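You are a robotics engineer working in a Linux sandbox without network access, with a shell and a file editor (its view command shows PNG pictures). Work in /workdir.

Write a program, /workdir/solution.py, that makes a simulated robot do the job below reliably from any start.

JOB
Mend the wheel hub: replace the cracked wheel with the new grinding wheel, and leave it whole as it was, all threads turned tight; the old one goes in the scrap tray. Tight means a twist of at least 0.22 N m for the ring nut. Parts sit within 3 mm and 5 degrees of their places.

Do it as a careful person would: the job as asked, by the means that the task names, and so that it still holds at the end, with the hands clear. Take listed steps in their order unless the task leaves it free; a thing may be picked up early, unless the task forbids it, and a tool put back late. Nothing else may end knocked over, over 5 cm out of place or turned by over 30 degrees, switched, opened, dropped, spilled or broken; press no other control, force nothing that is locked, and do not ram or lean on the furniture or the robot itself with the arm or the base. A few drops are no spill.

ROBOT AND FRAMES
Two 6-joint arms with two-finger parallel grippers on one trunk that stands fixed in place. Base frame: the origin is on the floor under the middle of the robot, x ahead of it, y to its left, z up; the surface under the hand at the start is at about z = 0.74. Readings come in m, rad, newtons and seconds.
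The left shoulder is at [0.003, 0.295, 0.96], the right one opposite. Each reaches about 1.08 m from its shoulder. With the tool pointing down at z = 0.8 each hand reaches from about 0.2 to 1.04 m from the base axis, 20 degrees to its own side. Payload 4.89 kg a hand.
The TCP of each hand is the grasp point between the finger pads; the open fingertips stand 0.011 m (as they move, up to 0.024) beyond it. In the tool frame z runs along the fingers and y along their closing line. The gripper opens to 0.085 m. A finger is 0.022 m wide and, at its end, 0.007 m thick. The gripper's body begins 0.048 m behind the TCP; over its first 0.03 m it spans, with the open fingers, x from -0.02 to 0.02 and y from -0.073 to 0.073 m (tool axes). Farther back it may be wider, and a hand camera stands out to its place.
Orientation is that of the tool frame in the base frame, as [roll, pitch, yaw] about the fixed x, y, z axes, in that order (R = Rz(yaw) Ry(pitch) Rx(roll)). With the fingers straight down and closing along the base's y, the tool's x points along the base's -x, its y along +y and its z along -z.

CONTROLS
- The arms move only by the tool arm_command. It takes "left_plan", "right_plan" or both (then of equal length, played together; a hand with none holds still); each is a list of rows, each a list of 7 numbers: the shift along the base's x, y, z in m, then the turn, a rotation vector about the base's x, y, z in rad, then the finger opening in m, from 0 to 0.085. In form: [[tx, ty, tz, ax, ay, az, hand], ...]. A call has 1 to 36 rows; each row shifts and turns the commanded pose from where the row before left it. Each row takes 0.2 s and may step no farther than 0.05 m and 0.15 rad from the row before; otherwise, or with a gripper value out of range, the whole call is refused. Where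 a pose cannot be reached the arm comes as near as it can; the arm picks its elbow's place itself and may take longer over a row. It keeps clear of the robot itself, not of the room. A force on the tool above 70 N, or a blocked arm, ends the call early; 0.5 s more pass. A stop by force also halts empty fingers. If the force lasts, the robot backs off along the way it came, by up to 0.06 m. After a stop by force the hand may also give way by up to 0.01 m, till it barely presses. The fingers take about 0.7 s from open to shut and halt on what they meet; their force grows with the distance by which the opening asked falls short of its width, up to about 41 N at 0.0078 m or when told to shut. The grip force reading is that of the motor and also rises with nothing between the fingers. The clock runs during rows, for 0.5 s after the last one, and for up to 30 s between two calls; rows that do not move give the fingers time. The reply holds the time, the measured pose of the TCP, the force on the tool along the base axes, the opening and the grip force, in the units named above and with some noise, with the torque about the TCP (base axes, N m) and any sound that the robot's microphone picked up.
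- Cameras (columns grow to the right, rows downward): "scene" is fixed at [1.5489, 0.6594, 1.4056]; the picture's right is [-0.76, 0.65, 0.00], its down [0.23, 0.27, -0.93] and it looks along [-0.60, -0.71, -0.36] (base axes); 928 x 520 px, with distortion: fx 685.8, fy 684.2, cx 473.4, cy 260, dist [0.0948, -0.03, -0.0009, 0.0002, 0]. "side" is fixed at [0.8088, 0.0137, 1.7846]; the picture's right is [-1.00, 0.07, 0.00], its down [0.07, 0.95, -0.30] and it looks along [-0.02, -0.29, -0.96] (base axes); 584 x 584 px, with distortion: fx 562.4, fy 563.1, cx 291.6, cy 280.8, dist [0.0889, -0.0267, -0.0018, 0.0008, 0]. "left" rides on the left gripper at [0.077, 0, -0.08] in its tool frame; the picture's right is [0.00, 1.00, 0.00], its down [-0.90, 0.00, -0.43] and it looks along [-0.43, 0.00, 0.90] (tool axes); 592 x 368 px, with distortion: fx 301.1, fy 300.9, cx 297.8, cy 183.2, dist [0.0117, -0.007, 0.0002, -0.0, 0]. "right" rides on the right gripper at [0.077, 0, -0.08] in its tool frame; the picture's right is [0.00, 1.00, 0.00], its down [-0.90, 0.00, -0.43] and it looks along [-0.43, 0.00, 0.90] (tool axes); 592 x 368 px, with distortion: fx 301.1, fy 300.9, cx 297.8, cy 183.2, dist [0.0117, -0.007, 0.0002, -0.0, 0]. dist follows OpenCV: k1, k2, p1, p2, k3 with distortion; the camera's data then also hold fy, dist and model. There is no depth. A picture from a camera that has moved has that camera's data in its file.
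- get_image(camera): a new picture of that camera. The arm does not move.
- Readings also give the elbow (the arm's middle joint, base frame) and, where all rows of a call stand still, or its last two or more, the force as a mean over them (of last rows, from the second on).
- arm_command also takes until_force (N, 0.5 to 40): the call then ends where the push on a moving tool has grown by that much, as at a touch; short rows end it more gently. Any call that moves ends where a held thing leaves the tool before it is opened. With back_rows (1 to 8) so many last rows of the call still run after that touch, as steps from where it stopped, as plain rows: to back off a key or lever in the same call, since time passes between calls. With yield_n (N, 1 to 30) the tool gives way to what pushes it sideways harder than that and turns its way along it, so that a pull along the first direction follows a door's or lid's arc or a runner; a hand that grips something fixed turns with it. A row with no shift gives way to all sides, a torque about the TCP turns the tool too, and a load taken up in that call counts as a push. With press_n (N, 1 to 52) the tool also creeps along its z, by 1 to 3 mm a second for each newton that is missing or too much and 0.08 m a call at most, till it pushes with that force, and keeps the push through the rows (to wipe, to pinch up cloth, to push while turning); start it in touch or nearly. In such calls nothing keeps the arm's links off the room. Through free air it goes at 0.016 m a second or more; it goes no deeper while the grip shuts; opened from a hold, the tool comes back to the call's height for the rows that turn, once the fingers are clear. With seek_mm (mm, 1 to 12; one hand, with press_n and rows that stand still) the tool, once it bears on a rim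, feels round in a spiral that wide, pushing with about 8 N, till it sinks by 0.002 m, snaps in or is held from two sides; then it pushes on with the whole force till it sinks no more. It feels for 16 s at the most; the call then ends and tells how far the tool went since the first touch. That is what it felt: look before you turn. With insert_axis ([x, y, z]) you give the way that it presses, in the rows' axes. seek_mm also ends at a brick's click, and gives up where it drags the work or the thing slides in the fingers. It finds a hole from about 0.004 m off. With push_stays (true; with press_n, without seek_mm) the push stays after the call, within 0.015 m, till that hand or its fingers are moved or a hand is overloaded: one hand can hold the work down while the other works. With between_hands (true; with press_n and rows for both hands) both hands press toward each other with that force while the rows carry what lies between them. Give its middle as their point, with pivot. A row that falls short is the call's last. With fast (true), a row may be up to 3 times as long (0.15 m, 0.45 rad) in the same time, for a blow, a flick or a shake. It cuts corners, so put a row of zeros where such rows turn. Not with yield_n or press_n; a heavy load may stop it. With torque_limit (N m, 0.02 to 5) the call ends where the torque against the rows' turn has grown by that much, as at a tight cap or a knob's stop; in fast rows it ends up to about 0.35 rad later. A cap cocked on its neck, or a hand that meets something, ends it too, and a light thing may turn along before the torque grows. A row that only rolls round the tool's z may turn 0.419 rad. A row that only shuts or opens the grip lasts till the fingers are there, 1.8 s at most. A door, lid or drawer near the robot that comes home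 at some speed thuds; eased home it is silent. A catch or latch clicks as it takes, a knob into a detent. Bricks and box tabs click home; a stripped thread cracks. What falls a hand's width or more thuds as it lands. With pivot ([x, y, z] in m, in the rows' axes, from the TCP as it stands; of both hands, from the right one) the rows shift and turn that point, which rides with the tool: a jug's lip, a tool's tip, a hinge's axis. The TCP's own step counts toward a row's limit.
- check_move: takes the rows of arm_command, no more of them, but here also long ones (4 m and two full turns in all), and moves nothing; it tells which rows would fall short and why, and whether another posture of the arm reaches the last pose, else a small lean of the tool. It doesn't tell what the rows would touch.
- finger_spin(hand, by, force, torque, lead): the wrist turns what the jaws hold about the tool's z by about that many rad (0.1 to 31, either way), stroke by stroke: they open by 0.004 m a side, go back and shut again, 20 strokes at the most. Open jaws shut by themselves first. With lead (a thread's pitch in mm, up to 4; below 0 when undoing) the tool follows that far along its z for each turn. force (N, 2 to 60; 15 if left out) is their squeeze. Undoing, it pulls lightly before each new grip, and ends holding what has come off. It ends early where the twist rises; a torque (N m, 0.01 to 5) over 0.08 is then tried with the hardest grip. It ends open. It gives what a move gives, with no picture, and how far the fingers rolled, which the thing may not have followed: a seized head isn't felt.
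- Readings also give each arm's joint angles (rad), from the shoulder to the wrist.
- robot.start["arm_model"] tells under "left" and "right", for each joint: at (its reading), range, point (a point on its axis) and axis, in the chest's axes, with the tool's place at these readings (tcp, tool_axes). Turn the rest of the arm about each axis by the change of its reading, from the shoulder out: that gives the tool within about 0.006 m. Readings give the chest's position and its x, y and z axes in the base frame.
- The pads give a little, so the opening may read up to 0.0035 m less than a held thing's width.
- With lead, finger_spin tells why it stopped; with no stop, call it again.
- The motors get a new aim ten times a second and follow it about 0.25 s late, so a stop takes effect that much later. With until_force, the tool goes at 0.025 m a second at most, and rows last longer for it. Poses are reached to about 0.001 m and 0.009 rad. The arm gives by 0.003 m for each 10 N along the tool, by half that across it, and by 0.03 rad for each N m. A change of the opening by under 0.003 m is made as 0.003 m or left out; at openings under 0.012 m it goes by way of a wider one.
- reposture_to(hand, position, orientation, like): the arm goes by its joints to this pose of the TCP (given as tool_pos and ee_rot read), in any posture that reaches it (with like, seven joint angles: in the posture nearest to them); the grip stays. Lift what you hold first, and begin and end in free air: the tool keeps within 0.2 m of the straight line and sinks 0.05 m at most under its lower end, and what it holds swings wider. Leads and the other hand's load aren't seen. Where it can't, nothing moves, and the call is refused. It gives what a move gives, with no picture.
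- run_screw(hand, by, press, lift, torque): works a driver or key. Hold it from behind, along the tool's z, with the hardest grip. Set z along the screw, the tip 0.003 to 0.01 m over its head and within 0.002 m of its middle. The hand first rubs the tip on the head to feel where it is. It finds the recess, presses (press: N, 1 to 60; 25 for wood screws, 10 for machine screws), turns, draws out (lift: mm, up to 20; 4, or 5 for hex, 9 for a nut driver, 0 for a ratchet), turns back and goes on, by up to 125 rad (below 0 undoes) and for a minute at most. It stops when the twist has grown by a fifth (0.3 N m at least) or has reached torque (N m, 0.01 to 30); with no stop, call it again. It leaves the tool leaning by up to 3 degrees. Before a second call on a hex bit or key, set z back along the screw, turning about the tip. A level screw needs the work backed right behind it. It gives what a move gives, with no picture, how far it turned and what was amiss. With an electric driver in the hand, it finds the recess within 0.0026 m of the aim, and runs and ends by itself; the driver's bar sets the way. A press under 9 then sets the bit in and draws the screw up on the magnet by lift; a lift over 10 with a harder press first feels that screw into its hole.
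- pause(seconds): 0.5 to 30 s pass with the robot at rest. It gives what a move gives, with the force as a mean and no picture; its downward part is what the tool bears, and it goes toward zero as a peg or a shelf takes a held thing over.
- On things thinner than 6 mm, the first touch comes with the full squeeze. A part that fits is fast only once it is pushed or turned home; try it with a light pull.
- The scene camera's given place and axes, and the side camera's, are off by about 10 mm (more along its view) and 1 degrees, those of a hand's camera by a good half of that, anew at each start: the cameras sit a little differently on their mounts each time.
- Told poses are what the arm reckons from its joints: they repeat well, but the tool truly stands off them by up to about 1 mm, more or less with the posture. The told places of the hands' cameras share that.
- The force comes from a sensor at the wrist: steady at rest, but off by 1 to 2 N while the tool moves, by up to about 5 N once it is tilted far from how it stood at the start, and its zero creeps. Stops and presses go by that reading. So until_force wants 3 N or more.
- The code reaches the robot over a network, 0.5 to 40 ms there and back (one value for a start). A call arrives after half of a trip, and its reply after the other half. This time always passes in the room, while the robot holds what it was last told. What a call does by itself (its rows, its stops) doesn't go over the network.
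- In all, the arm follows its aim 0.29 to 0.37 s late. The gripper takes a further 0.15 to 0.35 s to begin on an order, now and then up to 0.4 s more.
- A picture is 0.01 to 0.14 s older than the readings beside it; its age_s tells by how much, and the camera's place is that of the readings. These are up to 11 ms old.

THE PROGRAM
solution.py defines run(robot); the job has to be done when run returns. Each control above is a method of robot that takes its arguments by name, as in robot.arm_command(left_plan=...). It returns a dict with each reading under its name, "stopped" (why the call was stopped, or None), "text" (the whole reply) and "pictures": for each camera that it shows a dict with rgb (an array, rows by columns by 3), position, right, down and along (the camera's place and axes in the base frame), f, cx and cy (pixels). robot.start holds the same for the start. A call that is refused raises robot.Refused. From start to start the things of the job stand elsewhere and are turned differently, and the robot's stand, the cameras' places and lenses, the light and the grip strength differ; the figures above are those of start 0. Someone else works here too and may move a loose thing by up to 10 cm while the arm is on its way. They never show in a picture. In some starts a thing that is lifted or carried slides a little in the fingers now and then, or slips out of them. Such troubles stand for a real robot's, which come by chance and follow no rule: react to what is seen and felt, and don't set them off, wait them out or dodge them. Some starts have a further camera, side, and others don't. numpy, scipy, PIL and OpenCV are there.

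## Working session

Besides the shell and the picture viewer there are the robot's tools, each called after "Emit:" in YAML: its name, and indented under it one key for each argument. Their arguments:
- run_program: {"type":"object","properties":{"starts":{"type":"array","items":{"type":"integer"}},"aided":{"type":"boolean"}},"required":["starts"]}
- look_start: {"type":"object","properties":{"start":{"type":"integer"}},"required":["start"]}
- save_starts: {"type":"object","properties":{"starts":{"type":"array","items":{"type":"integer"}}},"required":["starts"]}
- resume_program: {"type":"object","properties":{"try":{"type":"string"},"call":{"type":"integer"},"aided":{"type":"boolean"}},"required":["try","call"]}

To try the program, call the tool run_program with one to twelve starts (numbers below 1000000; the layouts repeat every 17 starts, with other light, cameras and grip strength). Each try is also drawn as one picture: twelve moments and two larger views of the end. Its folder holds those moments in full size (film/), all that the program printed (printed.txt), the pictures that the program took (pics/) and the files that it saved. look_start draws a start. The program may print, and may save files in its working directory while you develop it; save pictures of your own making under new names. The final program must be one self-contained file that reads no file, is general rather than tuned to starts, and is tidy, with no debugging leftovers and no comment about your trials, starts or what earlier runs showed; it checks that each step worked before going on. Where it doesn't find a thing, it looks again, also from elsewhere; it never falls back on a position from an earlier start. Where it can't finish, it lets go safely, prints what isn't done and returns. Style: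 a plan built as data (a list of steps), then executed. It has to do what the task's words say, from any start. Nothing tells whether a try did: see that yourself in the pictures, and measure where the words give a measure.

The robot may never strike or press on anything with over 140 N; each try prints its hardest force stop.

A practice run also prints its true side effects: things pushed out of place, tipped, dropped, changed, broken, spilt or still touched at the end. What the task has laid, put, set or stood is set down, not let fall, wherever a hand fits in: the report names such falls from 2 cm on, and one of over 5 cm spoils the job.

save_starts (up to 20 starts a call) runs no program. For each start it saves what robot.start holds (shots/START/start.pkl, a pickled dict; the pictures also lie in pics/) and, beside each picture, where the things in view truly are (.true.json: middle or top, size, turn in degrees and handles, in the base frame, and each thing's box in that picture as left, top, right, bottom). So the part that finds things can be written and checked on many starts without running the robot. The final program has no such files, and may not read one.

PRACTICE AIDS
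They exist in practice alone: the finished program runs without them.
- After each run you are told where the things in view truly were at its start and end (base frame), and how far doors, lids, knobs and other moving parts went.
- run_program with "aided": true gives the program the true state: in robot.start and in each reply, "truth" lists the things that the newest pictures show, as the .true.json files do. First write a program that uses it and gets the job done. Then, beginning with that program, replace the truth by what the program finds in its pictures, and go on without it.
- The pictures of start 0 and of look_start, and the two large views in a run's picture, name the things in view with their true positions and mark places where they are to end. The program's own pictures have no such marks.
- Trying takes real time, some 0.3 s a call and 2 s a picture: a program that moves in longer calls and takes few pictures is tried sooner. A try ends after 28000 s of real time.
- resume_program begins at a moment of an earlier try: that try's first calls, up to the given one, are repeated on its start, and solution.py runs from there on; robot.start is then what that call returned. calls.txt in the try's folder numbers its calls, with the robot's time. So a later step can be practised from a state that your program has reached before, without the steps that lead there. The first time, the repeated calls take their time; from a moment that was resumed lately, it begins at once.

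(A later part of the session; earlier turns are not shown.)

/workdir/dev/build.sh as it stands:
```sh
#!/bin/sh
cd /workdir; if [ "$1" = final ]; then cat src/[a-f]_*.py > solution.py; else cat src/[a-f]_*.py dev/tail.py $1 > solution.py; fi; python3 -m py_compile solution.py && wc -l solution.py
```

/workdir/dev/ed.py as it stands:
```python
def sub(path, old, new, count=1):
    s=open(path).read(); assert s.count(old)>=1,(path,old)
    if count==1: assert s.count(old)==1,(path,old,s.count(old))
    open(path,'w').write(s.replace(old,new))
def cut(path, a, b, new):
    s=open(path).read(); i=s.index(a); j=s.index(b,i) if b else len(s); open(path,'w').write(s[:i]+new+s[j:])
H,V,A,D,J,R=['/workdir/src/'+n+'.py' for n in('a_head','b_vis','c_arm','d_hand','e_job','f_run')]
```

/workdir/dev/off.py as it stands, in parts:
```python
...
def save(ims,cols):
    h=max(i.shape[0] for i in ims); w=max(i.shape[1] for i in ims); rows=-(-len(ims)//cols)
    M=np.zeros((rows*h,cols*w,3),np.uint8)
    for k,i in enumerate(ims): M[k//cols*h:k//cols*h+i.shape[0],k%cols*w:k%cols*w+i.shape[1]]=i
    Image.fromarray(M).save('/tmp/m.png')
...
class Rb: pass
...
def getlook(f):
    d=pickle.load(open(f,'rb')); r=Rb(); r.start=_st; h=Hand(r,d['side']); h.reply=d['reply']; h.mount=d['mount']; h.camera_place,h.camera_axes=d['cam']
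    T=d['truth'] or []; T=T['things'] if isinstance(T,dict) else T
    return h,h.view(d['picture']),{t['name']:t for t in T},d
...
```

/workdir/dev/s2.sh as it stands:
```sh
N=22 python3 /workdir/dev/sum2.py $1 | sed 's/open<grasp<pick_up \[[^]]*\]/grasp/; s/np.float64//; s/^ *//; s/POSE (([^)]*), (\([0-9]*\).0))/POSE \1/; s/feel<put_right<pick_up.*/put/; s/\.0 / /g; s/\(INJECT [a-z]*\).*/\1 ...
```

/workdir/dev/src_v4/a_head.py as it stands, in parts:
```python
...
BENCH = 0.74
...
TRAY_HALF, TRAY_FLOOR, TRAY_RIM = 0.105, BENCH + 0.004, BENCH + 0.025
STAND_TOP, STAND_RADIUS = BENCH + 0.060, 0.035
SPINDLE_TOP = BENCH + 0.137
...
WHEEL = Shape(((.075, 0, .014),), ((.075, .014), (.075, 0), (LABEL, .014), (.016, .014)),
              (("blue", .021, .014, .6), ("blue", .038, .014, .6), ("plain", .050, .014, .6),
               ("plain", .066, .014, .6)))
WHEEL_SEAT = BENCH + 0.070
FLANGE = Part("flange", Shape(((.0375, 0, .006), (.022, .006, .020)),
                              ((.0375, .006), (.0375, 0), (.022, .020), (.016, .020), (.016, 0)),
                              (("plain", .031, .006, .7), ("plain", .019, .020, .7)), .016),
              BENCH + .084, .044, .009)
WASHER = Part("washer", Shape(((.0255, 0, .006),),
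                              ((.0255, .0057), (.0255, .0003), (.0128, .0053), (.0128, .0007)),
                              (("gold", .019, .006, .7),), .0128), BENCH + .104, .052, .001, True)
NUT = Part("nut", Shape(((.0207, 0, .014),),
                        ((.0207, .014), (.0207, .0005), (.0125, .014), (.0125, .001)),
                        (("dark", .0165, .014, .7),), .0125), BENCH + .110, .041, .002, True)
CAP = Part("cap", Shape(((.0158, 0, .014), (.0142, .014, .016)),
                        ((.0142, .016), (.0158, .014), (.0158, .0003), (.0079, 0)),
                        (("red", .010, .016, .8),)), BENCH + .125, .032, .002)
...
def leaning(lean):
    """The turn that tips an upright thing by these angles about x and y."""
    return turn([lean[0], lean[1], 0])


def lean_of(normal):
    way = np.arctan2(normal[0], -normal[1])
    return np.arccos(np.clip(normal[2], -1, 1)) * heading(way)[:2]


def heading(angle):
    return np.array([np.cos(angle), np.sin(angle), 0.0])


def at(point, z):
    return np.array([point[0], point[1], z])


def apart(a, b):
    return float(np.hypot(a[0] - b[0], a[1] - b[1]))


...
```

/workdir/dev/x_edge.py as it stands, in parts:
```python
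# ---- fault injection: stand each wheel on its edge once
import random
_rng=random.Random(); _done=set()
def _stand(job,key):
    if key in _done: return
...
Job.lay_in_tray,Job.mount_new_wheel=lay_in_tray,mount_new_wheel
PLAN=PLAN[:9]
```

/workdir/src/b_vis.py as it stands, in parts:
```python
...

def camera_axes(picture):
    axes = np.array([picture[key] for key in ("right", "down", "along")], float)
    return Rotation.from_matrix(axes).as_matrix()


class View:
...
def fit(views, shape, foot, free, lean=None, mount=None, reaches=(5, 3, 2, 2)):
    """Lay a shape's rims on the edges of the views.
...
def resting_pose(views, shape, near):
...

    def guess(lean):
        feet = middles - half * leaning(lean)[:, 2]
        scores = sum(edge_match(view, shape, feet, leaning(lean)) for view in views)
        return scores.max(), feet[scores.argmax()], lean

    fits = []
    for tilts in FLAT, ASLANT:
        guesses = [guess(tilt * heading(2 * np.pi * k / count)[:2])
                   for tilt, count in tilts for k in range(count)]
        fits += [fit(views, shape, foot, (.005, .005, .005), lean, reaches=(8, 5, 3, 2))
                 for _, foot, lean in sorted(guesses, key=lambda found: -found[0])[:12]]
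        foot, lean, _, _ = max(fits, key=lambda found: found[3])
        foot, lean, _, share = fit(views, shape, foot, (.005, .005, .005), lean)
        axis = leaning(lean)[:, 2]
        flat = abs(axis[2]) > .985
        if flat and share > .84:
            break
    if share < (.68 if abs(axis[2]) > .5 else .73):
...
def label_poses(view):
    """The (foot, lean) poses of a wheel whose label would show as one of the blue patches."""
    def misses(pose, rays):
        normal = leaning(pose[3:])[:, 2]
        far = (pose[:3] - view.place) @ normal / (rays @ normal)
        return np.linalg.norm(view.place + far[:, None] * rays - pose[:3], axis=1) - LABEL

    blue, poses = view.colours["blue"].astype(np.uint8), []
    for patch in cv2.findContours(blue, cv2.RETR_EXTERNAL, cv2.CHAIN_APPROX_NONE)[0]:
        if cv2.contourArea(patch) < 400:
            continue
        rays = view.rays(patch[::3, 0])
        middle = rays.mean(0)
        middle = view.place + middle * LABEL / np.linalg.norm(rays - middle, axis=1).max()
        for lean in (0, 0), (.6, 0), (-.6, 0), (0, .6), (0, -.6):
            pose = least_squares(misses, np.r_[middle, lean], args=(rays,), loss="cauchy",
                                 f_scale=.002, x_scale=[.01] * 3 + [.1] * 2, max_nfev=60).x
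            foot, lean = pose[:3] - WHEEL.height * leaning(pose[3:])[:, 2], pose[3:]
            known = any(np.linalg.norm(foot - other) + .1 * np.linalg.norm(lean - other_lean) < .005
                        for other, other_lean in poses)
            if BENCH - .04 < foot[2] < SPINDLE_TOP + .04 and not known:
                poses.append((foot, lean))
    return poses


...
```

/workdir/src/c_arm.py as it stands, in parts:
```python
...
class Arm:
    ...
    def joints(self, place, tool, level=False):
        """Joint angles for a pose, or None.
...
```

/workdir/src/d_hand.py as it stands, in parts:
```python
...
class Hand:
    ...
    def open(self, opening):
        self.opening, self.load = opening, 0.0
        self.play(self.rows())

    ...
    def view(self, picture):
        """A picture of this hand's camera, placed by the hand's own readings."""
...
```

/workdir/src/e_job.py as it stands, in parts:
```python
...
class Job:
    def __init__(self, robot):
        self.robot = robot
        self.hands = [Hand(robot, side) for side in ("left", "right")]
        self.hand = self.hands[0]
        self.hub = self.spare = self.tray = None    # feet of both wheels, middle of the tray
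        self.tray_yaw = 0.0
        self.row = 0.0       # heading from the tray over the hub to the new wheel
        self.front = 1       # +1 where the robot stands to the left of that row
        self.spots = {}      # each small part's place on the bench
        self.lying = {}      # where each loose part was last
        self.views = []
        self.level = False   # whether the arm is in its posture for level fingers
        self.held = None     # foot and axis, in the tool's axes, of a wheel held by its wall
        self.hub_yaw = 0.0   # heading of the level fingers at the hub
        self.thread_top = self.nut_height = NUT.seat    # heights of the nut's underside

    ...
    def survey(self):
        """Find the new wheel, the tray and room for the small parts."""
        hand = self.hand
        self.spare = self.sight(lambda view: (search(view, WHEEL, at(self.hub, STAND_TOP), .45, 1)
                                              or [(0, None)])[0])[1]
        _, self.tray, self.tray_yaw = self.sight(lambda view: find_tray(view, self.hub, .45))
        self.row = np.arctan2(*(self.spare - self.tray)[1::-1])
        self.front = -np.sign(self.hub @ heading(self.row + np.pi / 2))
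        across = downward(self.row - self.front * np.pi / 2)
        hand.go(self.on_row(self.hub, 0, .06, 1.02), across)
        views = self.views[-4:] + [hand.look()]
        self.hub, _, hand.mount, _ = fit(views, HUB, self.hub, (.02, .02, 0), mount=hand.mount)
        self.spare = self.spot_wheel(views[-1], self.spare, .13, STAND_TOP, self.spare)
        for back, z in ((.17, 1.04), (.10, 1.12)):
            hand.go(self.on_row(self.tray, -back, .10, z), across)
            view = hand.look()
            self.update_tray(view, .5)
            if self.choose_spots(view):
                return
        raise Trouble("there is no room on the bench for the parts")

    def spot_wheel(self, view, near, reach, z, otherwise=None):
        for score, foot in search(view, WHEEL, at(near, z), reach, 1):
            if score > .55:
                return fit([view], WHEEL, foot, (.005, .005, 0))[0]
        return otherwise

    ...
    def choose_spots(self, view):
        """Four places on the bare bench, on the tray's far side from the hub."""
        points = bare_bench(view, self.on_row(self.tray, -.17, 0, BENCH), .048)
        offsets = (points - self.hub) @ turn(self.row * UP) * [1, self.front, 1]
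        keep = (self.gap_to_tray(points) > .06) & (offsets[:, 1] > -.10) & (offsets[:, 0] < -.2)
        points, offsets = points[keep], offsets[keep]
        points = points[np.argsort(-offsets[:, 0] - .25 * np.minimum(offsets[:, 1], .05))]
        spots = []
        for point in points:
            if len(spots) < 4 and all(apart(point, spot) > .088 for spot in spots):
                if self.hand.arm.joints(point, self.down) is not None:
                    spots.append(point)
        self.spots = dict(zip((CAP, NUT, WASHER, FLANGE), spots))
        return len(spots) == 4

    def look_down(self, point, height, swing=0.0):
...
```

View /tmp/m.png

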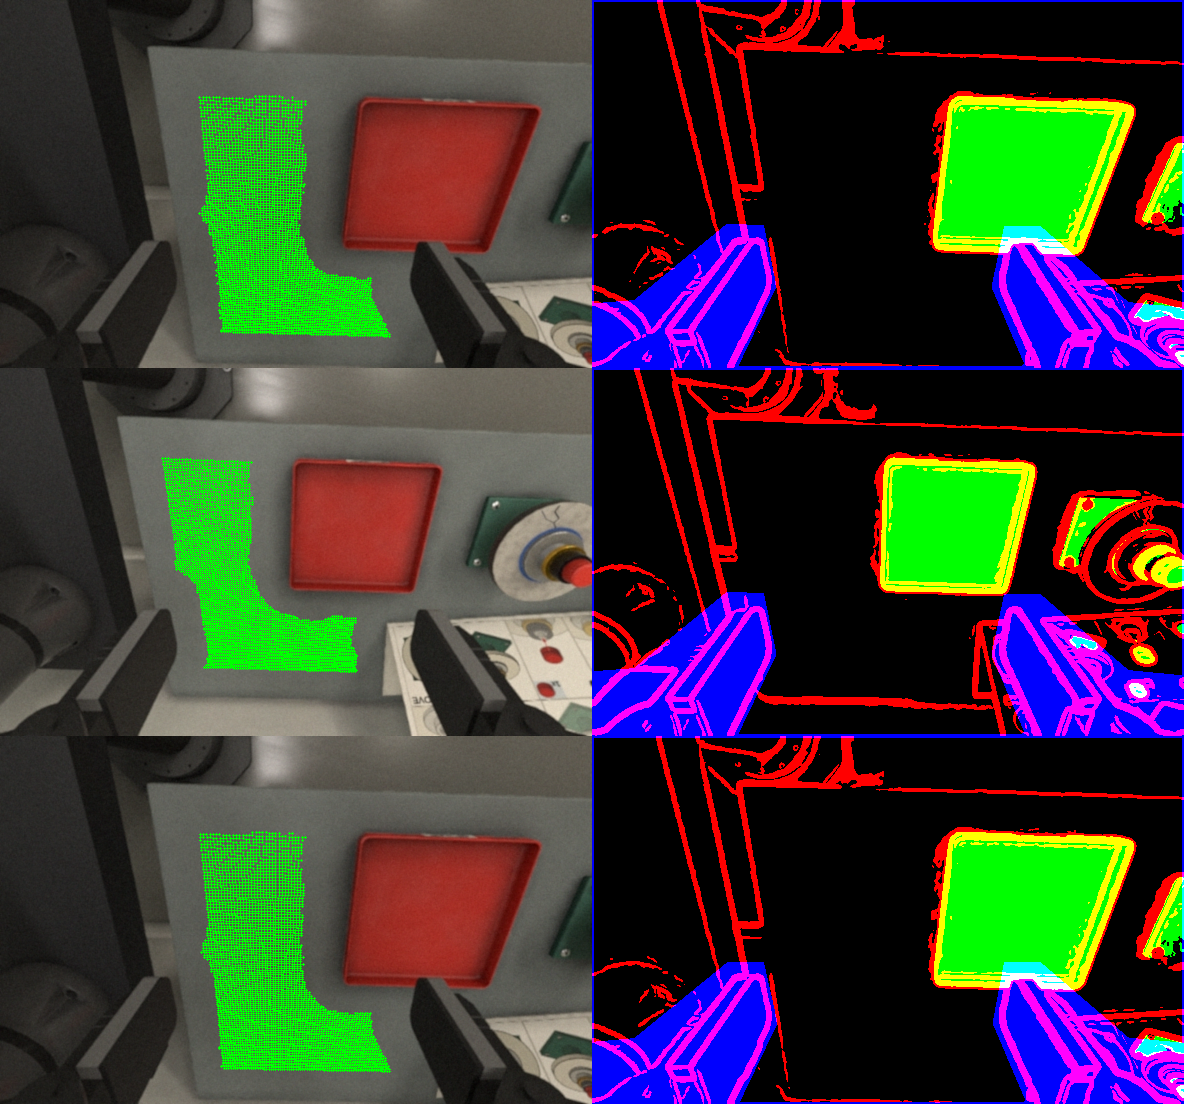

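```bash
cd /workdir/dev; cat > t26.py <<'E'
from off import *
from off import _st
import re
r=Rb(); r.start=_st
seen=set()
for d in sorted(glob.glob('/workdir/runs/0[234]*_start*'),reverse=True):
    n=int(d.split('start')[1])
    if n%17 in seen or not os.path.exists(d+'/log.txt'): continue
    L=open(d+'/log.txt').read(); m=re.findall(r'LOOK (\d+) survey',L)
    if len(m)<2 or not os.path.exists(f'{d}/look{int(m[1]):02d}.pkl'): continue
    h,v,T,dd=getlook(f'{d}/look{int(m[1]):02d}.pkl')
    if 'scrap tray' not in T: continue
    seen.add(n%17)
    row0=0 if h.side=='right' else np.pi/4
    j=Job(r); j.hand=h; j.tray=at(T['scrap tray']['centre'],TRAY_FLOOR); j.tray_yaw=row0; j.hub=at(j.tray+.25*heading(row0),WHEEL_SEAT); j.front=1
    out=[]
    for dr in (-.06,-.03,0,.02,.04,.06,.1):
        j.row=row0+dr; j.choose_spots(v); s=list(j.spots.values())
        out.append((len(s),round(min(apart(a,b) for i,a in enumerate(s) for b in s[:i])*1000)))
    print(n%17,j.hub[:2],out,flush=True)
E
python3 t26.py
```

```text
7 [ 0.85 -0.29] [(4, 88), (4, 90), (4, 88), (4, 88), (4, 88), (4, 88), (4, 89)]
3 [0.8058 0.2548] [(4, 88), (4, 88), (4, 89), (4, 89), (4, 88), (4, 89), (4, 88)]
14 [0.7708 0.2898] [(4, 88), (4, 89), (4, 88), (4, 88), (4, 88), (4, 88), (4, 88)]
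12 [ 0.8  -0.29] [(3, 88), (4, 88), (4, 88), (4, 88), (4, 88), (4, 88), (4, 88)]
6 [ 0.8  -0.34] [(3, 88), (4, 88), (4, 88), (4, 88), (4, 88), (4, 88), (3, 88)]
4 [ 0.8  -0.24] [(4, 88), (4, 88), (4, 88), (4, 88), (4, 88), (4, 88), (4, 88)]
2 [ 0.8  -0.24] [(3, 88), (4, 88), (4, 88), (4, 88), (4, 88), (4, 88), (4, 88)]
1 [ 0.85 -0.24] [(4, 89), (4, 88), (4, 88), (4, 88), (4, 88), (4, 88), (4, 88)]
0 [ 0.85 -0.29] [(4, 88), (4, 88), (4, 88), (4, 88), (4, 88), (4, 88), (4, 88)]
16 [ 0.8  -0.29] [(4, 88), (4, 88), (4, 88), (3, 91), (4, 88), (4, 88), (4, 88)]
15 [0.8058 0.2548] [(4, 89), (4, 88), (4, 89), (4, 88), (4, 88), (4, 88), (4, 89)]
13 [ 0.85 -0.29] [(4, 88), (4, 88), (4, 88), (4, 88), (4, 88), (4, 88), (4, 89)]
5 [ 0.8  -0.24] [(4, 88), (4, 88), (4, 88), (4, 88), (4, 88), (4, 88), (4, 88)]
10 [ 0.85 -0.19] [(4, 88), (4, 88), (4, 88), (4, 88), (4, 88), (4, 88), (4, 88)]
11 [ 0.85 -0.29] [(4, 88), (4, 88), (4, 88), (4, 88), (4, 88), (4, 88), (4, 88)]
9 [ 0.8  -0.24] [(3, 88), (4, 88), (4, 89), (4, 89), (4, 89), (4, 89), (4, 88)]
8 [ 0.85 -0.29] [(4, 88), (4, 88), (4, 88), (4, 88), (4, 88), (4, 88), (4, 88)]
```

```bash
cd /workdir && cat > /tmp/e.py <<'E'
import sys; sys.path.insert(0,'/workdir/dev')
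from ed import *
sub(J,'''        spots = []
        for point in points:
            if len(spots) < 4 and all(apart(point, spot) > .088 for spot in spots):
                if self.hand.arm.joints(point, self.down) is not None:
                    spots.append(point)
        self.spots = dict(zip((CAP, NUT, WASHER, FLANGE), spots))
        return len(spots) == 4
''','''        for space in np.arange(.088, .07, -.002):
            spots = []
            for point in points:
                if len(spots) < 4 and all(apart(point, spot) > space for spot in spots):
                    if self.hand.arm.joints(point, self.down) is not None:
                        spots.append(point)
            if len(spots) == 4:
                self.spots = dict(zip((CAP, NUT, WASHER, FLANGE), spots))
                return True
        return False
''')
sub(J,"self.row = np.arctan2(*(self.spare - self.tray)[1::-1])","self.row = bearing(self.hub, self.spare)")
sub(J,'''        self.spare = self.spot_wheel(views[-1], self.spare, .13, STAND_TOP, self.spare)
        for back, z''','''        self.spare = self.spot_wheel(views[-1], self.spare, .13, STAND_TOP, self.spare)
        self.row = bearing(self.hub, self.spare)
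        for back, z''')
sub(J,"# heading from the tray over the hub to the new wheel","# heading from the hub to the new wheel; the tray lies the other way")
sub(H,'''def at(point, z):''','''def bearing(a, b):
    return float(np.arctan2(b[1] - a[1], b[0] - a[0]))


def at(point, z):''')
E
python3 /tmp/e.py; cd dev; python3 t26.py | grep -v "^[0-9]* [^]]*\] \(\[\|, \)\?\((4, \(8[89]\|9.\))\(, \)\?\)*\]$"; grep -n "LOOK.*locate_wheel\|   fit" ../runs/046_start7/log.txt | tail -30 | sed 's/np.float64//g; s/array//g; s/(\[0., 0., 0., 0., 0., 0.\]), //' | cut -c1-130
```

```text
12 [ 0.8  -0.29] [(4, 84), (4, 88), (4, 88), (4, 88), (4, 88), (4, 88), (4, 88)]
6 [ 0.8  -0.34] [(4, 80), (4, 88), (4, 88), (4, 88), (4, 88), (4, 88), (4, 84)]
16 [ 0.8  -0.29] [(4, 88), (4, 88), (4, 88), (4, 80), (4, 88), (4, 88), (4, 88)]
9 [ 0.8  -0.24] [(4, 84), (4, 88), (4, 89), (4, 89), (4, 89), (4, 89), (4, 88)]
31:   fit [([ 0.8503, -0.2902,  0.81  ]), ([0., 0.]), ([ 0.0057,  0.0004, -0.0095,  0.0083, -0.0086,  0.0124]), (0.9392)]
52:   fit [([ 0.8503, -0.2901,  0.81  ]), ([0., 0.]), ([ 0.0057,  0.0003, -0.0097,  0.0088, -0.0086,  0.0131]), (0.943)]
54:   fit [([ 1.091, -0.279,  0.8  ]), ([0., 0.]), (0.9057)]
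203:LOOK 9 look_down locate_wheel
206:LOOK 10 look_down locate_wheel
209:LOOK 11 look_down locate_wheel
212:LOOK 12 look_down locate_wheel
214:   fit [([ 1.0912, -0.279 ,  0.7994]), ([-0.0007, -0.0014]), (0.9513)]
215:   fit [([ 0.6597, -0.2845,  0.8113]), ([ 0.9079, -0.6351]), (0.5083)]
216:   fit [([ 1.0912, -0.279 ,  0.7994]), ([-0.0007, -0.0014]), (0.9513)]
217:   fit [([ 0.6556, -0.2902,  0.8088]), ([ 0.3817, -0.1912]), (0.4266)]
219:LOOK 13 look_down locate_wheel
222:LOOK 14 look_down locate_wheel
225:LOOK 15 look_down locate_wheel
228:LOOK 16 look_down locate_wheel
230:   fit [([ 1.0911, -0.2799,  0.7992]), ([-0.0043, -0.0033]), (0.949)]
231:   fit [([ 1.0911, -0.2799,  0.7992]), ([-0.0043, -0.0033]), (0.949)]
```

```bash
cd /workdir/dev && rm -f /tmp/m.png && python3 - <<'E'
from off import *
save([cv2.resize(np.asarray(getlook(f'/workdir/runs/046_start7/look{n:02d}.pkl')[3]['picture']['rgb'])[...,:3],None,fx=.75,fy=.75,interpolation=cv2.INTER_AREA) for n in (9,10,11,12,13,14)],2)
E
```

```text
(no output)
```

View /tmp/m.png

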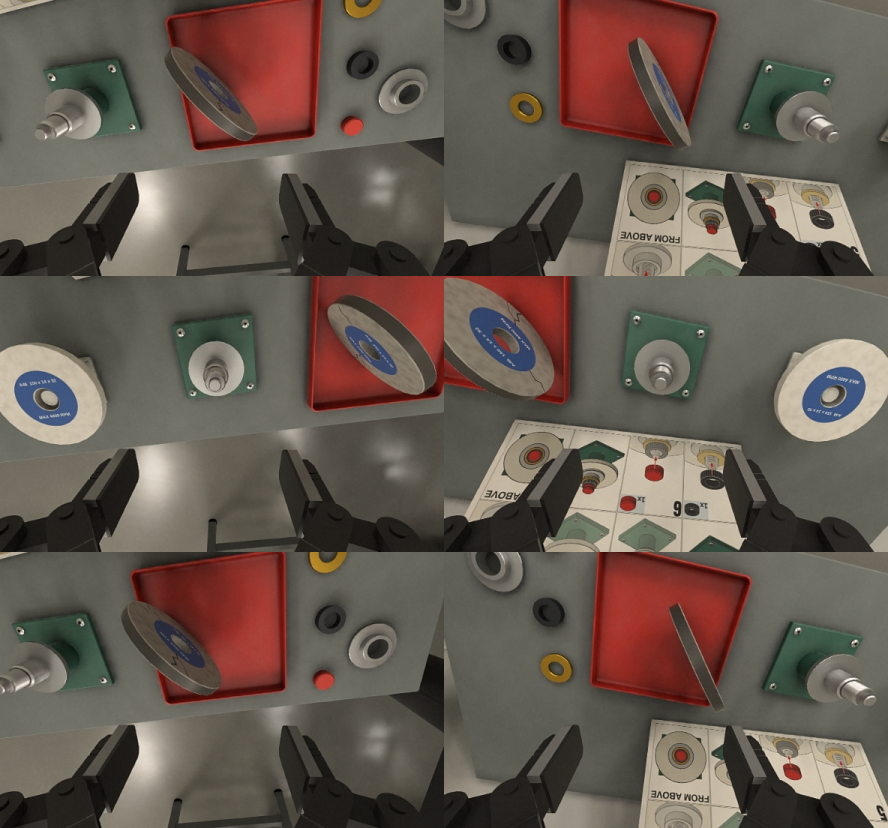

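```bash
cd /workdir && cat > /tmp/e.py <<'E'
import sys; sys.path.insert(0,'/workdir/dev')
from ed import *
sub(V,'''        for lean in (0, 0), (.6, 0), (-.6, 0), (0, .6), (0, -.6):
''','''        for lean in leans([(0, 1), (.6, 4), (1.5, 8)]):
''')
sub(V,'''            if BENCH - .04 < foot[2] < SPINDLE_TOP + .04 and not known:
''','''            facing = leaning(lean)[:, 2] @ (view.place - foot) > 0
            if BENCH - .04 < foot[2] < SPINDLE_TOP + .04 and facing and not known:
''')
sub(V,'''        guesses = [guess(tilt * heading(2 * np.pi * k / count)[:2])
                   for tilt, count in tilts for k in range(count)]
''','''        guesses = [guess(lean) for lean in leans(tilts)]
''')
sub(V,'''def camera_axes(picture):''','''def leans(tilts):
    return [tilt * heading(2 * np.pi * k / count)[:2] for tilt, count in tilts for k in range(count)]


def camera_axes(picture):''')
E
python3 /tmp/e.py; cd dev; cat > t27.py <<'E'
from off import *
import re
for d in sorted(glob.glob('/workdir/runs/046_*')+glob.glob('/workdir/runs/02[78]_*')):
    ns=[int(n) for n in re.findall(r'LOOK (\d+) look_down locate_wheel',open(d+'/log.txt').read())]
    while ns:
        pair=ns[:2] if len(ns)>1 and ns[1]==ns[0]+1 else ns[:1]; ns=ns[len(pair):]
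        L=[getlook(f'{d}/look{n:02d}.pkl') for n in pair]; views=[l[1] for l in L]; T={**L[0][2],**L[-1][2]}
        t0=time.time()
        fits=[fit(views,WHEEL,foot,(.02,.02,.02),lean,reaches=(12,8,5,3,2)) for v in views for foot,lean in label_poses(v)]
        out=[]
        for name in('grinding wheel','cracked wheel'):
            if name not in T: continue
            c=np.array(T[name]['centre']); near=[(round(f[3],2),round(np.linalg.norm(f[0]+.007*leaning(f[1])[:,2]-c)*1000),round(np.degrees(np.linalg.norm(f[1])))) for f in fits if np.linalg.norm(f[0]-c)<.06]
            if T[name]['tilt'] not in (0,180): out.append((name[0],T[name]['tilt'],max(near) if near else None))
        bad=[(round(f[3],2),f[0]) for f in fits if f[3]>.55 and all(np.linalg.norm(f[0]-T[n]['centre'])>.02 for n in('grinding wheel','cracked wheel') if n in T)]
        if out or bad: print(d[-11:],pair,out,bad,round(time.time()-t0,1),flush=True)
E
python3 t27.py
```

```text
/027_start0 [9, 10] [('c', 167, (0.97, 1, 733))] [] 1.5
/027_start0 [17, 18] [('g', 3, (0.83, 2, 359))] [] 0.8
027_start12 [13, 14] [('g', 27, (0.82, 1, 28))] [] 1.1
/027_start6 [14, 15] [('g', 42, (0.89, 1, 42))] [] 0.6
/028_start0 [9, 10] [('c', 29, (0.89, 1, 749))] [] 1.7
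/028_start1 [17, 18] [('g', 43, (0.86, 1, 43))] [] 1.7
028_start10 [9, 10] [('c', 18, (0.98, 1, 738))] [] 1.1
028_start14 [9, 10] [('c', 31, (0.98, 1, 31))] [] 1.3
028_start14 [17, 18] [('g', 2, (0.92, 2, 3))] [] 0.9
/028_start3 [13, 14] [('c', 12, (1.0, 1, 732))] [] 0.9
/028_start3 [21, 22] [('g', 57, (0.91, 1, 57))] [] 1.0
/028_start7 [17, 18] [('g', 5, (0.91, 2, 5))] [] 0.8
046_start14 [9, 10] [('c', 90, None)] [] 0.0
046_start14 [11, 12] [('c', 90, (0.87, 1, 90))] [] 2.0
046_start14 [18, 19] [('g', 90, None)] [] 0.0
046_start14 [20, 21] [('g', 90, (0.96, 1, 90))] [] 1.9
/046_start3 [9, 10] [('c', 90, None)] [] 0.0
/046_start3 [11, 12] [('c', 90, (0.89, 1, 90))] [] 1.7
/046_start3 [18, 19] [('g', 90, None)] [] 0.0
/046_start3 [20, 21] [('g', 90, (0.95, 0, 90))] [] 1.3
/046_start7 [9, 10] [('c', 90, None)] [] 0.0
/046_start7 [11, 12] [('c', 90, (0.87, 2, 90))] [] 1.1
/046_start7 [13, 14] [('c', 90, (0.97, 1, 90))] [] 0.2
/046_start7 [15, 16] [('c', 90, None)] [] 0.7
```

```bash
cd /workdir && cat > /tmp/e.py <<'E'
import sys; sys.path.insert(0,'/workdir/dev')
from ed import *
sub(V,'''            foot, lean = pose[:3] - WHEEL.height * leaning(pose[3:])[:, 2], pose[3:]
''','''            normal = leaning(pose[3:])[:, 2]
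            foot, lean = pose[:3] - WHEEL.height * normal, lean_of(normal)
''')
sub(V,"facing = leaning(lean)[:, 2] @ (view.place - foot) > 0","facing = normal @ (view.place - foot) > 0")
sub(V,'''    return [tilt * heading(2 * np.pi * k / count)[:2] for tilt, count in tilts for k in range(count)]
''','''    return [tilt * heading(2 * np.pi * k / ways)[:2] for tilt, ways in tilts for k in range(ways)]
''')
E
python3 /tmp/e.py; awk 'length>100{print FILENAME":"FNR": "$0}' src/*.py; cat dev/x_drop.py | sed 's/^PLAN=.*//' > /tmp/a.py; python3 - <<'E'
a=open('/tmp/a.py').read(); b=open('/workdir/dev/x_edge.py').read()
open('/workdir/dev/x_both.py','w').write('\nimport random\nif random.random()<.35: exec('+repr(b)+')\nelse: exec('+repr(a)+')\nPLAN=PLAN[:9]\n')
E
dev/build.sh dev/x_both.py
```

```text
1970 solution.py
```

Emit:
run_program:
  starts: [7,12,6,16,15,9,0,1]
  aided: true

```text
start 7: the program ran to its end; ended at 542 s after 398 calls; force stops 0; side effects: none; picture: runs/047_start7/film.png
truly, at the start (base frame, m): grinding wheel middle [1.09, -0.28, 0.807], turned -180.0 degrees; outer flange middle [0.85, -0.29, 0.834], turned -180.0 degrees; thrust washer middle [0.85, -0.29, 0.847], turned -180.0 degrees; ring nut middle [0.85, -0.29, 0.857], turned -180.0 degrees; nose cap middle [0.85, -0.29, 0.873], turned -180.0 degrees; cracked wheel middle [0.85, -0.29, 0.817], turned -180.0 degrees; hub tray top [0.6, -0.29, 0.744], turned -180.0 degrees; leaflet middle [0.825, -0.533, 0.873], turned -176.0 degrees; scrap tray middle [0.6, -0.29, 0.752], turned -180.0 degrees
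truly, at the end (base frame, m): grinding wheel middle [0.883, -0.262, 0.82], turned -170.0 degrees; outer flange middle [0.347, -0.23, 0.75], turned -180.0 degrees; thrust washer middle [0.432, -0.366, 0.743], turned 180.0 degrees; ring nut middle [0.423, -0.278, 0.747], turned 109.0 degrees; nose cap middle [0.428, -0.19, 0.748], turned 179.0 degrees; cracked wheel middle [0.584, -0.291, 0.751], turned 86.0 degrees; hub tray top [0.586, -0.29, 0.744], turned 175.0 degrees; leaflet middle [0.825, -0.533, 0.873], turned -176.0 degrees; scrap tray middle [0.586, -0.29, 0.752], turned 175.0 degrees
The old wheel isn't where it should be; looking for it.
The new wheel isn't where it should be; looking for it.
Couldn't put the new wheel on: the wheel can't be put right.
Not done: put the new wheel on.

start 12: the program ran to its end; ended at 464 s after 318 calls; force stops 0; side effects: none; picture: runs/047_start12/film.png
truly, at the start (base frame, m): grinding wheel middle [1.04, -0.28, 0.807], turned -180.0 degrees; outer flange middle [0.8, -0.29, 0.834], turned -180.0 degrees; thrust washer middle [0.8, -0.29, 0.847], turned -180.0 degrees; ring nut middle [0.8, -0.29, 0.857], turned 180.0 degrees; nose cap middle [0.8, -0.29, 0.873], turned -180.0 degrees; cracked wheel middle [0.8, -0.29, 0.817], turned 180.0 degrees; hub tray top [0.55, -0.29, 0.744], turned -180.0 degrees; scrap tray middle [0.55, -0.29, 0.752], turned -180.0 degrees
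truly, at the end (base frame, m): grinding wheel middle [1.04, -0.28, 0.807], turned -180.0 degrees; outer flange middle [0.305, -0.241, 0.75], turned -180.0 degrees; thrust washer middle [0.385, -0.377, 0.743], turned 175.0 degrees; ring nut middle [0.385, -0.28, 0.747], turned 109.0 degrees; nose cap middle [0.381, -0.193, 0.748], turned 179.0 degrees; cracked wheel middle [0.551, -0.303, 0.818], turned 123.0 degrees; hub tray top [0.55, -0.29, 0.744], turned -180.0 degrees; leaflet middle [0.848, -0.547, 0.873], turned -174.0 degrees
The old wheel isn't where it should be; looking for it.
Couldn't lay the cracked wheel in the scrap tray: the wheel is nowhere to be seen.
Not done: lay the cracked wheel in the scrap tray; put the new wheel on.

start 6: the program ran to its end; ended at 548 s after 386 calls; force stops 0; side effects: hub wheel is still touched; picture: runs/047_start6/film.png
truly, at the start (base frame, m): grinding wheel middle [1.04, -0.33, 0.807], turned -180.0 degrees; outer flange middle [0.8, -0.34, 0.834], turned -180.0 degrees; thrust washer middle [0.8, -0.34, 0.847], turned -180.0 degrees; ring nut middle [0.8, -0.34, 0.857], turned -180.0 degrees; nose cap middle [0.8, -0.34, 0.873], turned -180.0 degrees; cracked wheel middle [0.8, -0.34, 0.817], turned -180.0 degrees; hub tray top [0.55, -0.34, 0.744], turned -180.0 degrees; scrap tray middle [0.55, -0.34, 0.752], turned -180.0 degrees
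truly, at the end (base frame, m): grinding wheel middle [0.801, -0.339, 0.817], turned -130.0 degrees; outer flange middle [0.349, -0.46, 0.75], turned -180.0 degrees; thrust washer middle [0.317, -0.244, 0.743], turned 180.0 degrees; ring nut middle [0.383, -0.384, 0.747], turned 108.0 degrees; nose cap middle [0.382, -0.296, 0.748], turned 180.0 degrees; cracked wheel middle [0.549, -0.341, 0.751], turned -177.0 degrees; hub tray top [0.55, -0.34, 0.744], turned -180.0 degrees; leaflet middle [0.863, -0.591, 0.873], turned -173.0 degrees; scrap tray middle [0.55, -0.34, 0.752], turned -180.0 degrees
The old wheel isn't where it should be; looking for it.
The new wheel isn't where it should be; looking for it.
The new wheel is on, the hub is whole and tight, and the old wheel is in the tray.

start 16: the program ran to its end; ended at 483 s after 347 calls; force stops 0; side effects: hub wheel is still touched; picture: runs/047_start16/film.png
truly, at the start (base frame, m): grinding wheel middle [1.04, -0.28, 0.807], turned -180.0 degrees; outer flange middle [0.8, -0.29, 0.834], turned -180.0 degrees; thrust washer middle [0.8, -0.29, 0.847], turned -180.0 degrees; ring nut middle [0.8, -0.29, 0.857], turned -180.0 degrees; nose cap middle [0.8, -0.29, 0.873], turned -180.0 degrees; cracked wheel middle [0.8, -0.29, 0.817], turned -180.0 degrees; hub tray top [0.55, -0.29, 0.744], turned -180.0 degrees; scrap tray middle [0.55, -0.29, 0.752], turned -180.0 degrees
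truly, at the end (base frame, m): grinding wheel middle [0.801, -0.289, 0.817], turned 176.0 degrees; outer flange middle [0.305, -0.231, 0.75], turned 180.0 degrees; thrust washer middle [0.386, -0.366, 0.743], turned -180.0 degrees; ring nut middle [0.385, -0.279, 0.747], turned 108.0 degrees; nose cap middle [0.386, -0.19, 0.748], turned 180.0 degrees; cracked wheel middle [0.561, -0.292, 0.751], turned 94.0 degrees; hub tray top [0.55, -0.29, 0.744], turned -180.0 degrees; leaflet middle [0.882, -0.529, 0.873], turned 175.0 degrees; scrap tray middle [0.55, -0.29, 0.752], turned -180.0 degrees
The old wheel isn't where it should be; looking for it.
The new wheel is on, the hub is whole and tight, and the old wheel is in the tray.

start 15: the program ran to its end; ended at 354 s after 234 calls; force stops 0; side effects: none; picture: runs/047_start15/film.png
truly, at the start (base frame, m): grinding wheel middle [0.969, 0.431, 0.807], turned -135.0 degrees; outer flange middle [0.806, 0.255, 0.834], turned -135.0 degrees; thrust washer middle [0.806, 0.255, 0.847], turned -135.0 degrees; ring nut middle [0.806, 0.255, 0.857], turned -135.0 degrees; nose cap middle [0.806, 0.255, 0.873], turned -135.0 degrees; cracked wheel middle [0.806, 0.255, 0.817], turned -135.0 degrees; hub tray top [0.629, 0.078, 0.744], turned -135.0 degrees; scrap tray middle [0.629, 0.078, 0.752], turned -135.0 degrees
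truly, at the end (base frame, m): grinding wheel middle [0.969, 0.431, 0.807], turned -135.0 degrees; outer flange middle [0.4, -0.056, 0.75], turned -135.0 degrees; thrust washer middle [0.592, -0.119, 0.743], turned -135.0 degrees; ring nut middle [0.491, -0.048, 0.747], turned -173.0 degrees; nose cap middle [0.44, 0.025, 0.748], turned -135.0 degrees; cracked wheel middle [0.615, 0.072, 0.819], turned 179.0 degrees; hub tray top [0.629, 0.078, 0.744], turned -135.0 degrees; leaflet middle [1.02, 0.099, 0.873], turned -132.0 degrees
The old wheel isn't where it should be; looking for it.
Couldn't lay the cracked wheel in the scrap tray: the wheel is nowhere to be seen.
Not done: lay the cracked wheel in the scrap tray; put the new wheel on.

start 9: the program ran to its end; ended at 429 s after 322 calls; force stops 0; side effects: hub wheel is still touched; picture: runs/047_start9/film.png
truly, at the start (base frame, m): grinding wheel middle [1.04, -0.23, 0.807], turned -180.0 degrees; outer flange middle [0.8, -0.24, 0.834], turned -180.0 degrees; thrust washer middle [0.8, -0.24, 0.847], turned -180.0 degrees; ring nut middle [0.8, -0.24, 0.857], turned -180.0 degrees; nose cap middle [0.8, -0.24, 0.873], turned -180.0 degrees; cracked wheel middle [0.8, -0.24, 0.817], turned -180.0 degrees; hub tray top [0.55, -0.24, 0.744], turned -180.0 degrees; scrap tray middle [0.55, -0.24, 0.752], turned -180.0 degrees
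truly, at the end (base frame, m): grinding wheel middle [0.8, -0.24, 0.817], turned 171.0 degrees; outer flange middle [0.302, -0.172, 0.75], turned 180.0 degrees; thrust washer middle [0.382, -0.319, 0.743], turned -180.0 degrees; ring nut middle [0.374, -0.232, 0.747], turned 107.0 degrees; nose cap middle [0.386, -0.143, 0.748], turned 180.0 degrees; cracked wheel middle [0.559, -0.246, 0.751], turned 74.0 degrees; hub tray top [0.55, -0.24, 0.744], turned -180.0 degrees; leaflet middle [0.848, -0.487, 0.873], turned -180.0 degrees; scrap tray middle [0.55, -0.24, 0.752], turned -180.0 degrees
The old wheel isn't where it should be; looking for it.
The new wheel is on, the hub is whole and tight, and the old wheel is in the tray.

start 0: the program ran to its end; ended at 606 s after 345 calls; force stops 0; side effects: hub wheel is still touched; picture: runs/047_start0/film.png
truly, at the start (base frame, m): grinding wheel middle [1.09, -0.28, 0.807], turned -180.0 degrees; outer flange middle [0.85, -0.29, 0.834], turned -180.0 degrees; thrust washer middle [0.85, -0.29, 0.847], turned -180.0 degrees; ring nut middle [0.85, -0.29, 0.857], turned 180.0 degrees; nose cap middle [0.85, -0.29, 0.873], turned -180.0 degrees; cracked wheel middle [0.85, -0.29, 0.817], turned 180.0 degrees; hub tray top [0.6, -0.29, 0.744], turned -180.0 degrees; scrap tray middle [0.6, -0.29, 0.752], turned -180.0 degrees
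truly, at the end (base frame, m): grinding wheel middle [0.85, -0.29, 0.817], turned 157.0 degrees; outer flange middle [0.351, -0.234, 0.75], turned 179.0 degrees; thrust washer middle [0.431, -0.37, 0.743], turned 179.0 degrees; ring nut middle [0.431, -0.282, 0.747], turned 109.0 degrees; nose cap middle [0.431, -0.194, 0.748], turned 180.0 degrees; cracked wheel middle [0.588, -0.296, 0.751], turned -140.0 degrees; hub tray top [0.6, -0.29, 0.744], turned -180.0 degrees; leaflet middle [0.784, -0.525, 0.873], turned -177.0 degrees; scrap tray middle [0.6, -0.29, 0.752], turned -180.0 degrees
The old wheel isn't where it should be; looking for it.
The new wheel isn't where it should be; looking for it.
The new wheel is on, the hub is whole and tight, and the old wheel is in the tray.

start 1: the program ran to its end; ended at 449 s after 316 calls; force stops 0; side effects: hub wheel is still touched; picture: runs/047_start1/film.png
truly, at the start (base frame, m): grinding wheel middle [1.09, -0.23, 0.807], turned -180.0 degrees; outer flange middle [0.85, -0.24, 0.834], turned -180.0 degrees; thrust washer middle [0.85, -0.24, 0.847], turned -180.0 degrees; ring nut middle [0.85, -0.24, 0.857], turned 180.0 degrees; nose cap middle [0.85, -0.24, 0.873], turned -180.0 degrees; cracked wheel middle [0.85, -0.24, 0.817], turned 180.0 degrees; hub tray top [0.6, -0.24, 0.744], turned -180.0 degrees; scrap tray middle [0.6, -0.24, 0.752], turned -180.0 degrees; leaflet middle [0.95, -0.49, 0.873], turned -172.0 degrees
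truly, at the end (base frame, m): grinding wheel middle [0.85, -0.241, 0.817], turned 163.0 degrees; outer flange middle [0.353, -0.183, 0.75], turned 180.0 degrees; thrust washer middle [0.434, -0.319, 0.743], turned 180.0 degrees; ring nut middle [0.431, -0.231, 0.747], turned 102.0 degrees; nose cap middle [0.435, -0.142, 0.748], turned -179.0 degrees; cracked wheel middle [0.609, -0.245, 0.751], turned 81.0 degrees; hub tray top [0.6, -0.24, 0.744], turned 180.0 degrees; leaflet middle [0.95, -0.49, 0.873], turned -172.0 degrees; scrap tray middle [0.6, -0.24, 0.752], turned 180.0 degrees
The old wheel isn't where it should be; looking for it.
The new wheel is on, the hub is whole and tight, and the old wheel is in the tray.
```

```bash
cd /workdir && python3 dev/sum.py 047 | grep -v "NOREACH\|_stand\|SEEK\|SLIDE" | cut -c1-240
```

```text
## 047_start0
  INJECT old ['go', 'lay_in_tray'] 0.84 [ 0.5917 -0.2931  0.9047]
  WHEEL AT [ 0.5877 -0.2967  0.7508] tilt 0.3 new [ 1.09  -0.28   0.807]t0 old [ 0.588 -0.296  0.751]t0
  INJECT new ['go', 'fetch_new_wheel'] 0.29 [ 1.0098 -0.2536  0.8354]
  put the new wheel on 557.2 feel<feel_to<retrieve_wheel        p=[ 0.7857 -0.2205  0.8486] F=[-2.8, -2.5, -1.0] Tz=0.43 w=0.0 STOP {'unti ['hardest press of base, trunk or arm so far: 47 N', ]
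  WHEEL AT [ 0.8515 -0.2918  0.8416] tilt 17.2 new [ 0.851 -0.291  0.841]t17 old [ 0.588 -0.296  0.751]t0
## 047_start1
  INJECT old [ 0.6322 -0.2487  0.819 ]
  WHEEL AT [ 0.6531 -0.2586  0.819 ] tilt 89.7 new [ 1.09  -0.23   0.807]t0 old [ 0.653 -0.258  0.819]t90
  WHEEL AT [ 0.6097 -0.2442  0.7522] tilt 0.5 new [ 1.09  -0.23   0.807]t0 old [ 0.609 -0.245  0.751]t180
  INJECT none
## 047_start12
  INJECT old [ 0.5499 -0.3017  0.819 ]
  WHEEL AT [ 0.5248 -0.3078  0.7903] tilt 86.1 new [ 1.04  -0.28   0.807]t0 old [ 0.547 -0.297  0.819]t90
  lay the cracked wheel in  336.6 feel<slide_in<take_by_rim          p=[ 0.5187 -0.3116  0.9069] F=[0.3, -0.6, 1.3] Tz=-0.02 w=0.0399 STOP {'un 
  WHEEL AT [ 0.5302 -0.2998  0.7891] tilt 89.5 new [ 1.04  -0.28   0.807]t0 old [ 0.551 -0.303  0.818]t90
  lay the cracked wheel in  373.1 feel<slide_in<take_by_rim          p=[ 0.5295 -0.3003  0.9137] F=[0.0, -0.6, 1.6] Tz=-0.01 w=0.0399 STOP {'un 
  WHEEL AT [ 0.5274 -0.2996  0.7855] tilt 89.4 new [ 1.04  -0.28   0.807]t0 old [ 0.551 -0.303  0.818]t90
  lay the cracked wheel in  408.2 feel<slide_in<take_by_rim          p=[ 0.5263 -0.3004  0.9136] F=[0.1, -0.2, 2.0] Tz=0.01 w=0.0399 STOP {'unt 
    r=_lw(self,*a); _log('  WHEEL AT',r[1]+leaning(r[2])[:,2]*.007,'tilt',np.degrees(np.linalg.norm(r[2])).round(1)); return r new [ 1.04  -0.28   0.807]t0 old [ 0.551 -0.303  0.818]t90
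  <run_path>.Trouble: the wheel is nowhere to be seen
## 047_start15
  INJECT old [0.638  0.0708 0.819 ]
    r=_lw(self,*a); _log('  WHEEL AT',r[1]+leaning(r[2])[:,2]*.007,'tilt',np.degrees(np.linalg.norm(r[2])).round(1)); return r new [0.969 0.431 0.807]t0 old [0.615 0.072 0.819]t90
  <run_path>.Trouble: the wheel is nowhere to be seen
## 047_start16
  INJECT old [ 0.5387 -0.3004  0.819 ]
  WHEEL AT [ 0.5259 -0.3107  0.7957] tilt 87.5 new [ 1.04  -0.28   0.807]t0 old [ 0.543 -0.303  0.819]t90
  lay the cracked wheel in  324.4 feel<slide_in<take_by_rim          p=[ 0.5235 -0.315   0.9127] F=[0.0, -0.2, 0.6] Tz=0.0 w=0.0396 STOP {'unti 
  WHEEL AT [ 0.5483 -0.3058  0.8181] tilt 90.4 new [ 1.04  -0.28   0.807]t0 old [ 0.548 -0.306  0.818]t90
  WHEEL AT [ 0.5615 -0.2916  0.751 ] tilt 0.2 new [ 1.04  -0.28   0.807]t0 old [ 0.561 -0.292  0.751]t180
  INJECT none
## 047_start6
  INJECT old ['go', 'lay_in_tray'] 0.42 [ 0.65   -0.2963  0.9088]
  WHEEL AT [ 0.644  -0.3011  0.7721] tilt 0.1 new [ 1.04  -0.33   0.807]t0 old [ 0.645 -0.301  0.772]t0
  WHEEL AT [ 0.5485 -0.3414  0.7507] tilt 0.3 new [ 1.04  -0.33   0.807]t0 old [ 0.549 -0.341  0.751]t0
  INJECT new ['go', 'fetch_new_wheel'] 0.62 [ 0.9432 -0.2945  0.8353]
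  WHEEL AT [ 0.9542 -0.3553  0.7796] tilt 27.1 new [ 0.955 -0.355  0.779]t26 old [ 0.549 -0.341  0.751]t0
  WHEEL AT [ 1.0387 -0.3287  0.8068] tilt 0.1 new [ 1.039 -0.329  0.807]t0 old [ 0.549 -0.341  0.751]t0
## 047_start7
  INJECT old ['go', 'lay_in_tray'] 0.22 [ 0.7466 -0.2486  0.9104]
  WHEEL AT [ 0.6739 -0.336   0.7705] tilt 0.5 new [ 1.09  -0.28   0.807]t0 old [ 0.674 -0.334  0.772]t180
  WHEEL AT [ 0.5836 -0.2914  0.7495] tilt 0.3 new [ 1.09  -0.28   0.807]t0 old [ 0.584 -0.291  0.751]t180
  put the new wheel on 387.9 travel<go<mount_new_wheel          p=[ 0.8301 -0.2484  0.8827] F=[-2.5, -0.5, 1.1] Tz=0.38 w=0.014 STOP {'unt 
  INJECT new ['go', 'mount_new_wheel'] 0.83 [ 0.8301 -0.2484  0.8827]
  WHEEL AT [ 0.8834 -0.2621  0.82  ] tilt 61.9 new [ 0.883 -0.262  0.82 ]t62 old [ 0.584 -0.291  0.751]t180
  put the new wheel on 425.5 feel<slide_in<take_by_rim          p=[ 0.8487 -0.2844  0.897 ] F=[-3.2, -1.1, 2.5] Tz=-0.04 w=0.0413 STOP {'u 
  WHEEL AT [ 0.8835 -0.2618  0.8201] tilt 61.9 new [ 0.883 -0.262  0.82 ]t62 old [ 0.584 -0.291  0.751]t180
  put the new wheel on 452.0 feel<slide_in<take_by_rim          p=[ 0.8483 -0.2842  0.8978] F=[-2.3, -0.8, -0.8] Tz=-0.01 w=0.0413 STOP {' 
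  WHEEL AT [ 0.8834 -0.2619  0.82  ] tilt 61.8 new [ 0.883 -0.262  0.82 ]t62 old [ 0.584 -0.291  0.751]t180
  put the new wheel on 478.7 feel<slide_in<take_by_rim          p=[ 0.8488 -0.2848  0.8969] F=[-2.3, -1.2, 1.2] Tz=-0.03 w=0.0413 STOP {'u 
  WHEEL AT [ 0.8836 -0.2618  0.8198] tilt 61.8 new [ 0.883 -0.262  0.82 ]t62 old [ 0.584 -0.291  0.751]t180
  put the new wheel on 505.8 feel<slide_in<take_by_rim          p=[ 0.8488 -0.2854  0.8968] F=[-2.0, -0.6, 0.9] Tz=-0.04 w=0.0408 STOP {'u 
  WHEEL AT [ 0.8832 -0.2619  0.8197] tilt 61.9 new [ 0.883 -0.262  0.82 ]t62 old [ 0.584 -0.291  0.751]t180
  put the new wheel on 532.5 feel<slide_in<take_by_rim          p=[ 0.8483 -0.2847  0.8967] F=[-2.7, -1.1, -0.8] Tz=-0.05 w=0.04 STOP {'un 
  <run_path>.Trouble: the wheel can't be put right
## 047_start9
  INJECT old [ 0.5946 -0.2486  0.819 ]
  WHEEL AT [ 0.5883 -0.2447  0.8182] tilt 90.1 new [ 1.04  -0.23   0.807]t0 old [ 0.589 -0.244  0.819]t90
  WHEEL AT [ 0.5595 -0.2456  0.7506] tilt 0.4 new [ 1.04  -0.23   0.807]t0 old [ 0.559 -0.246  0.751]t180
  INJECT none
```

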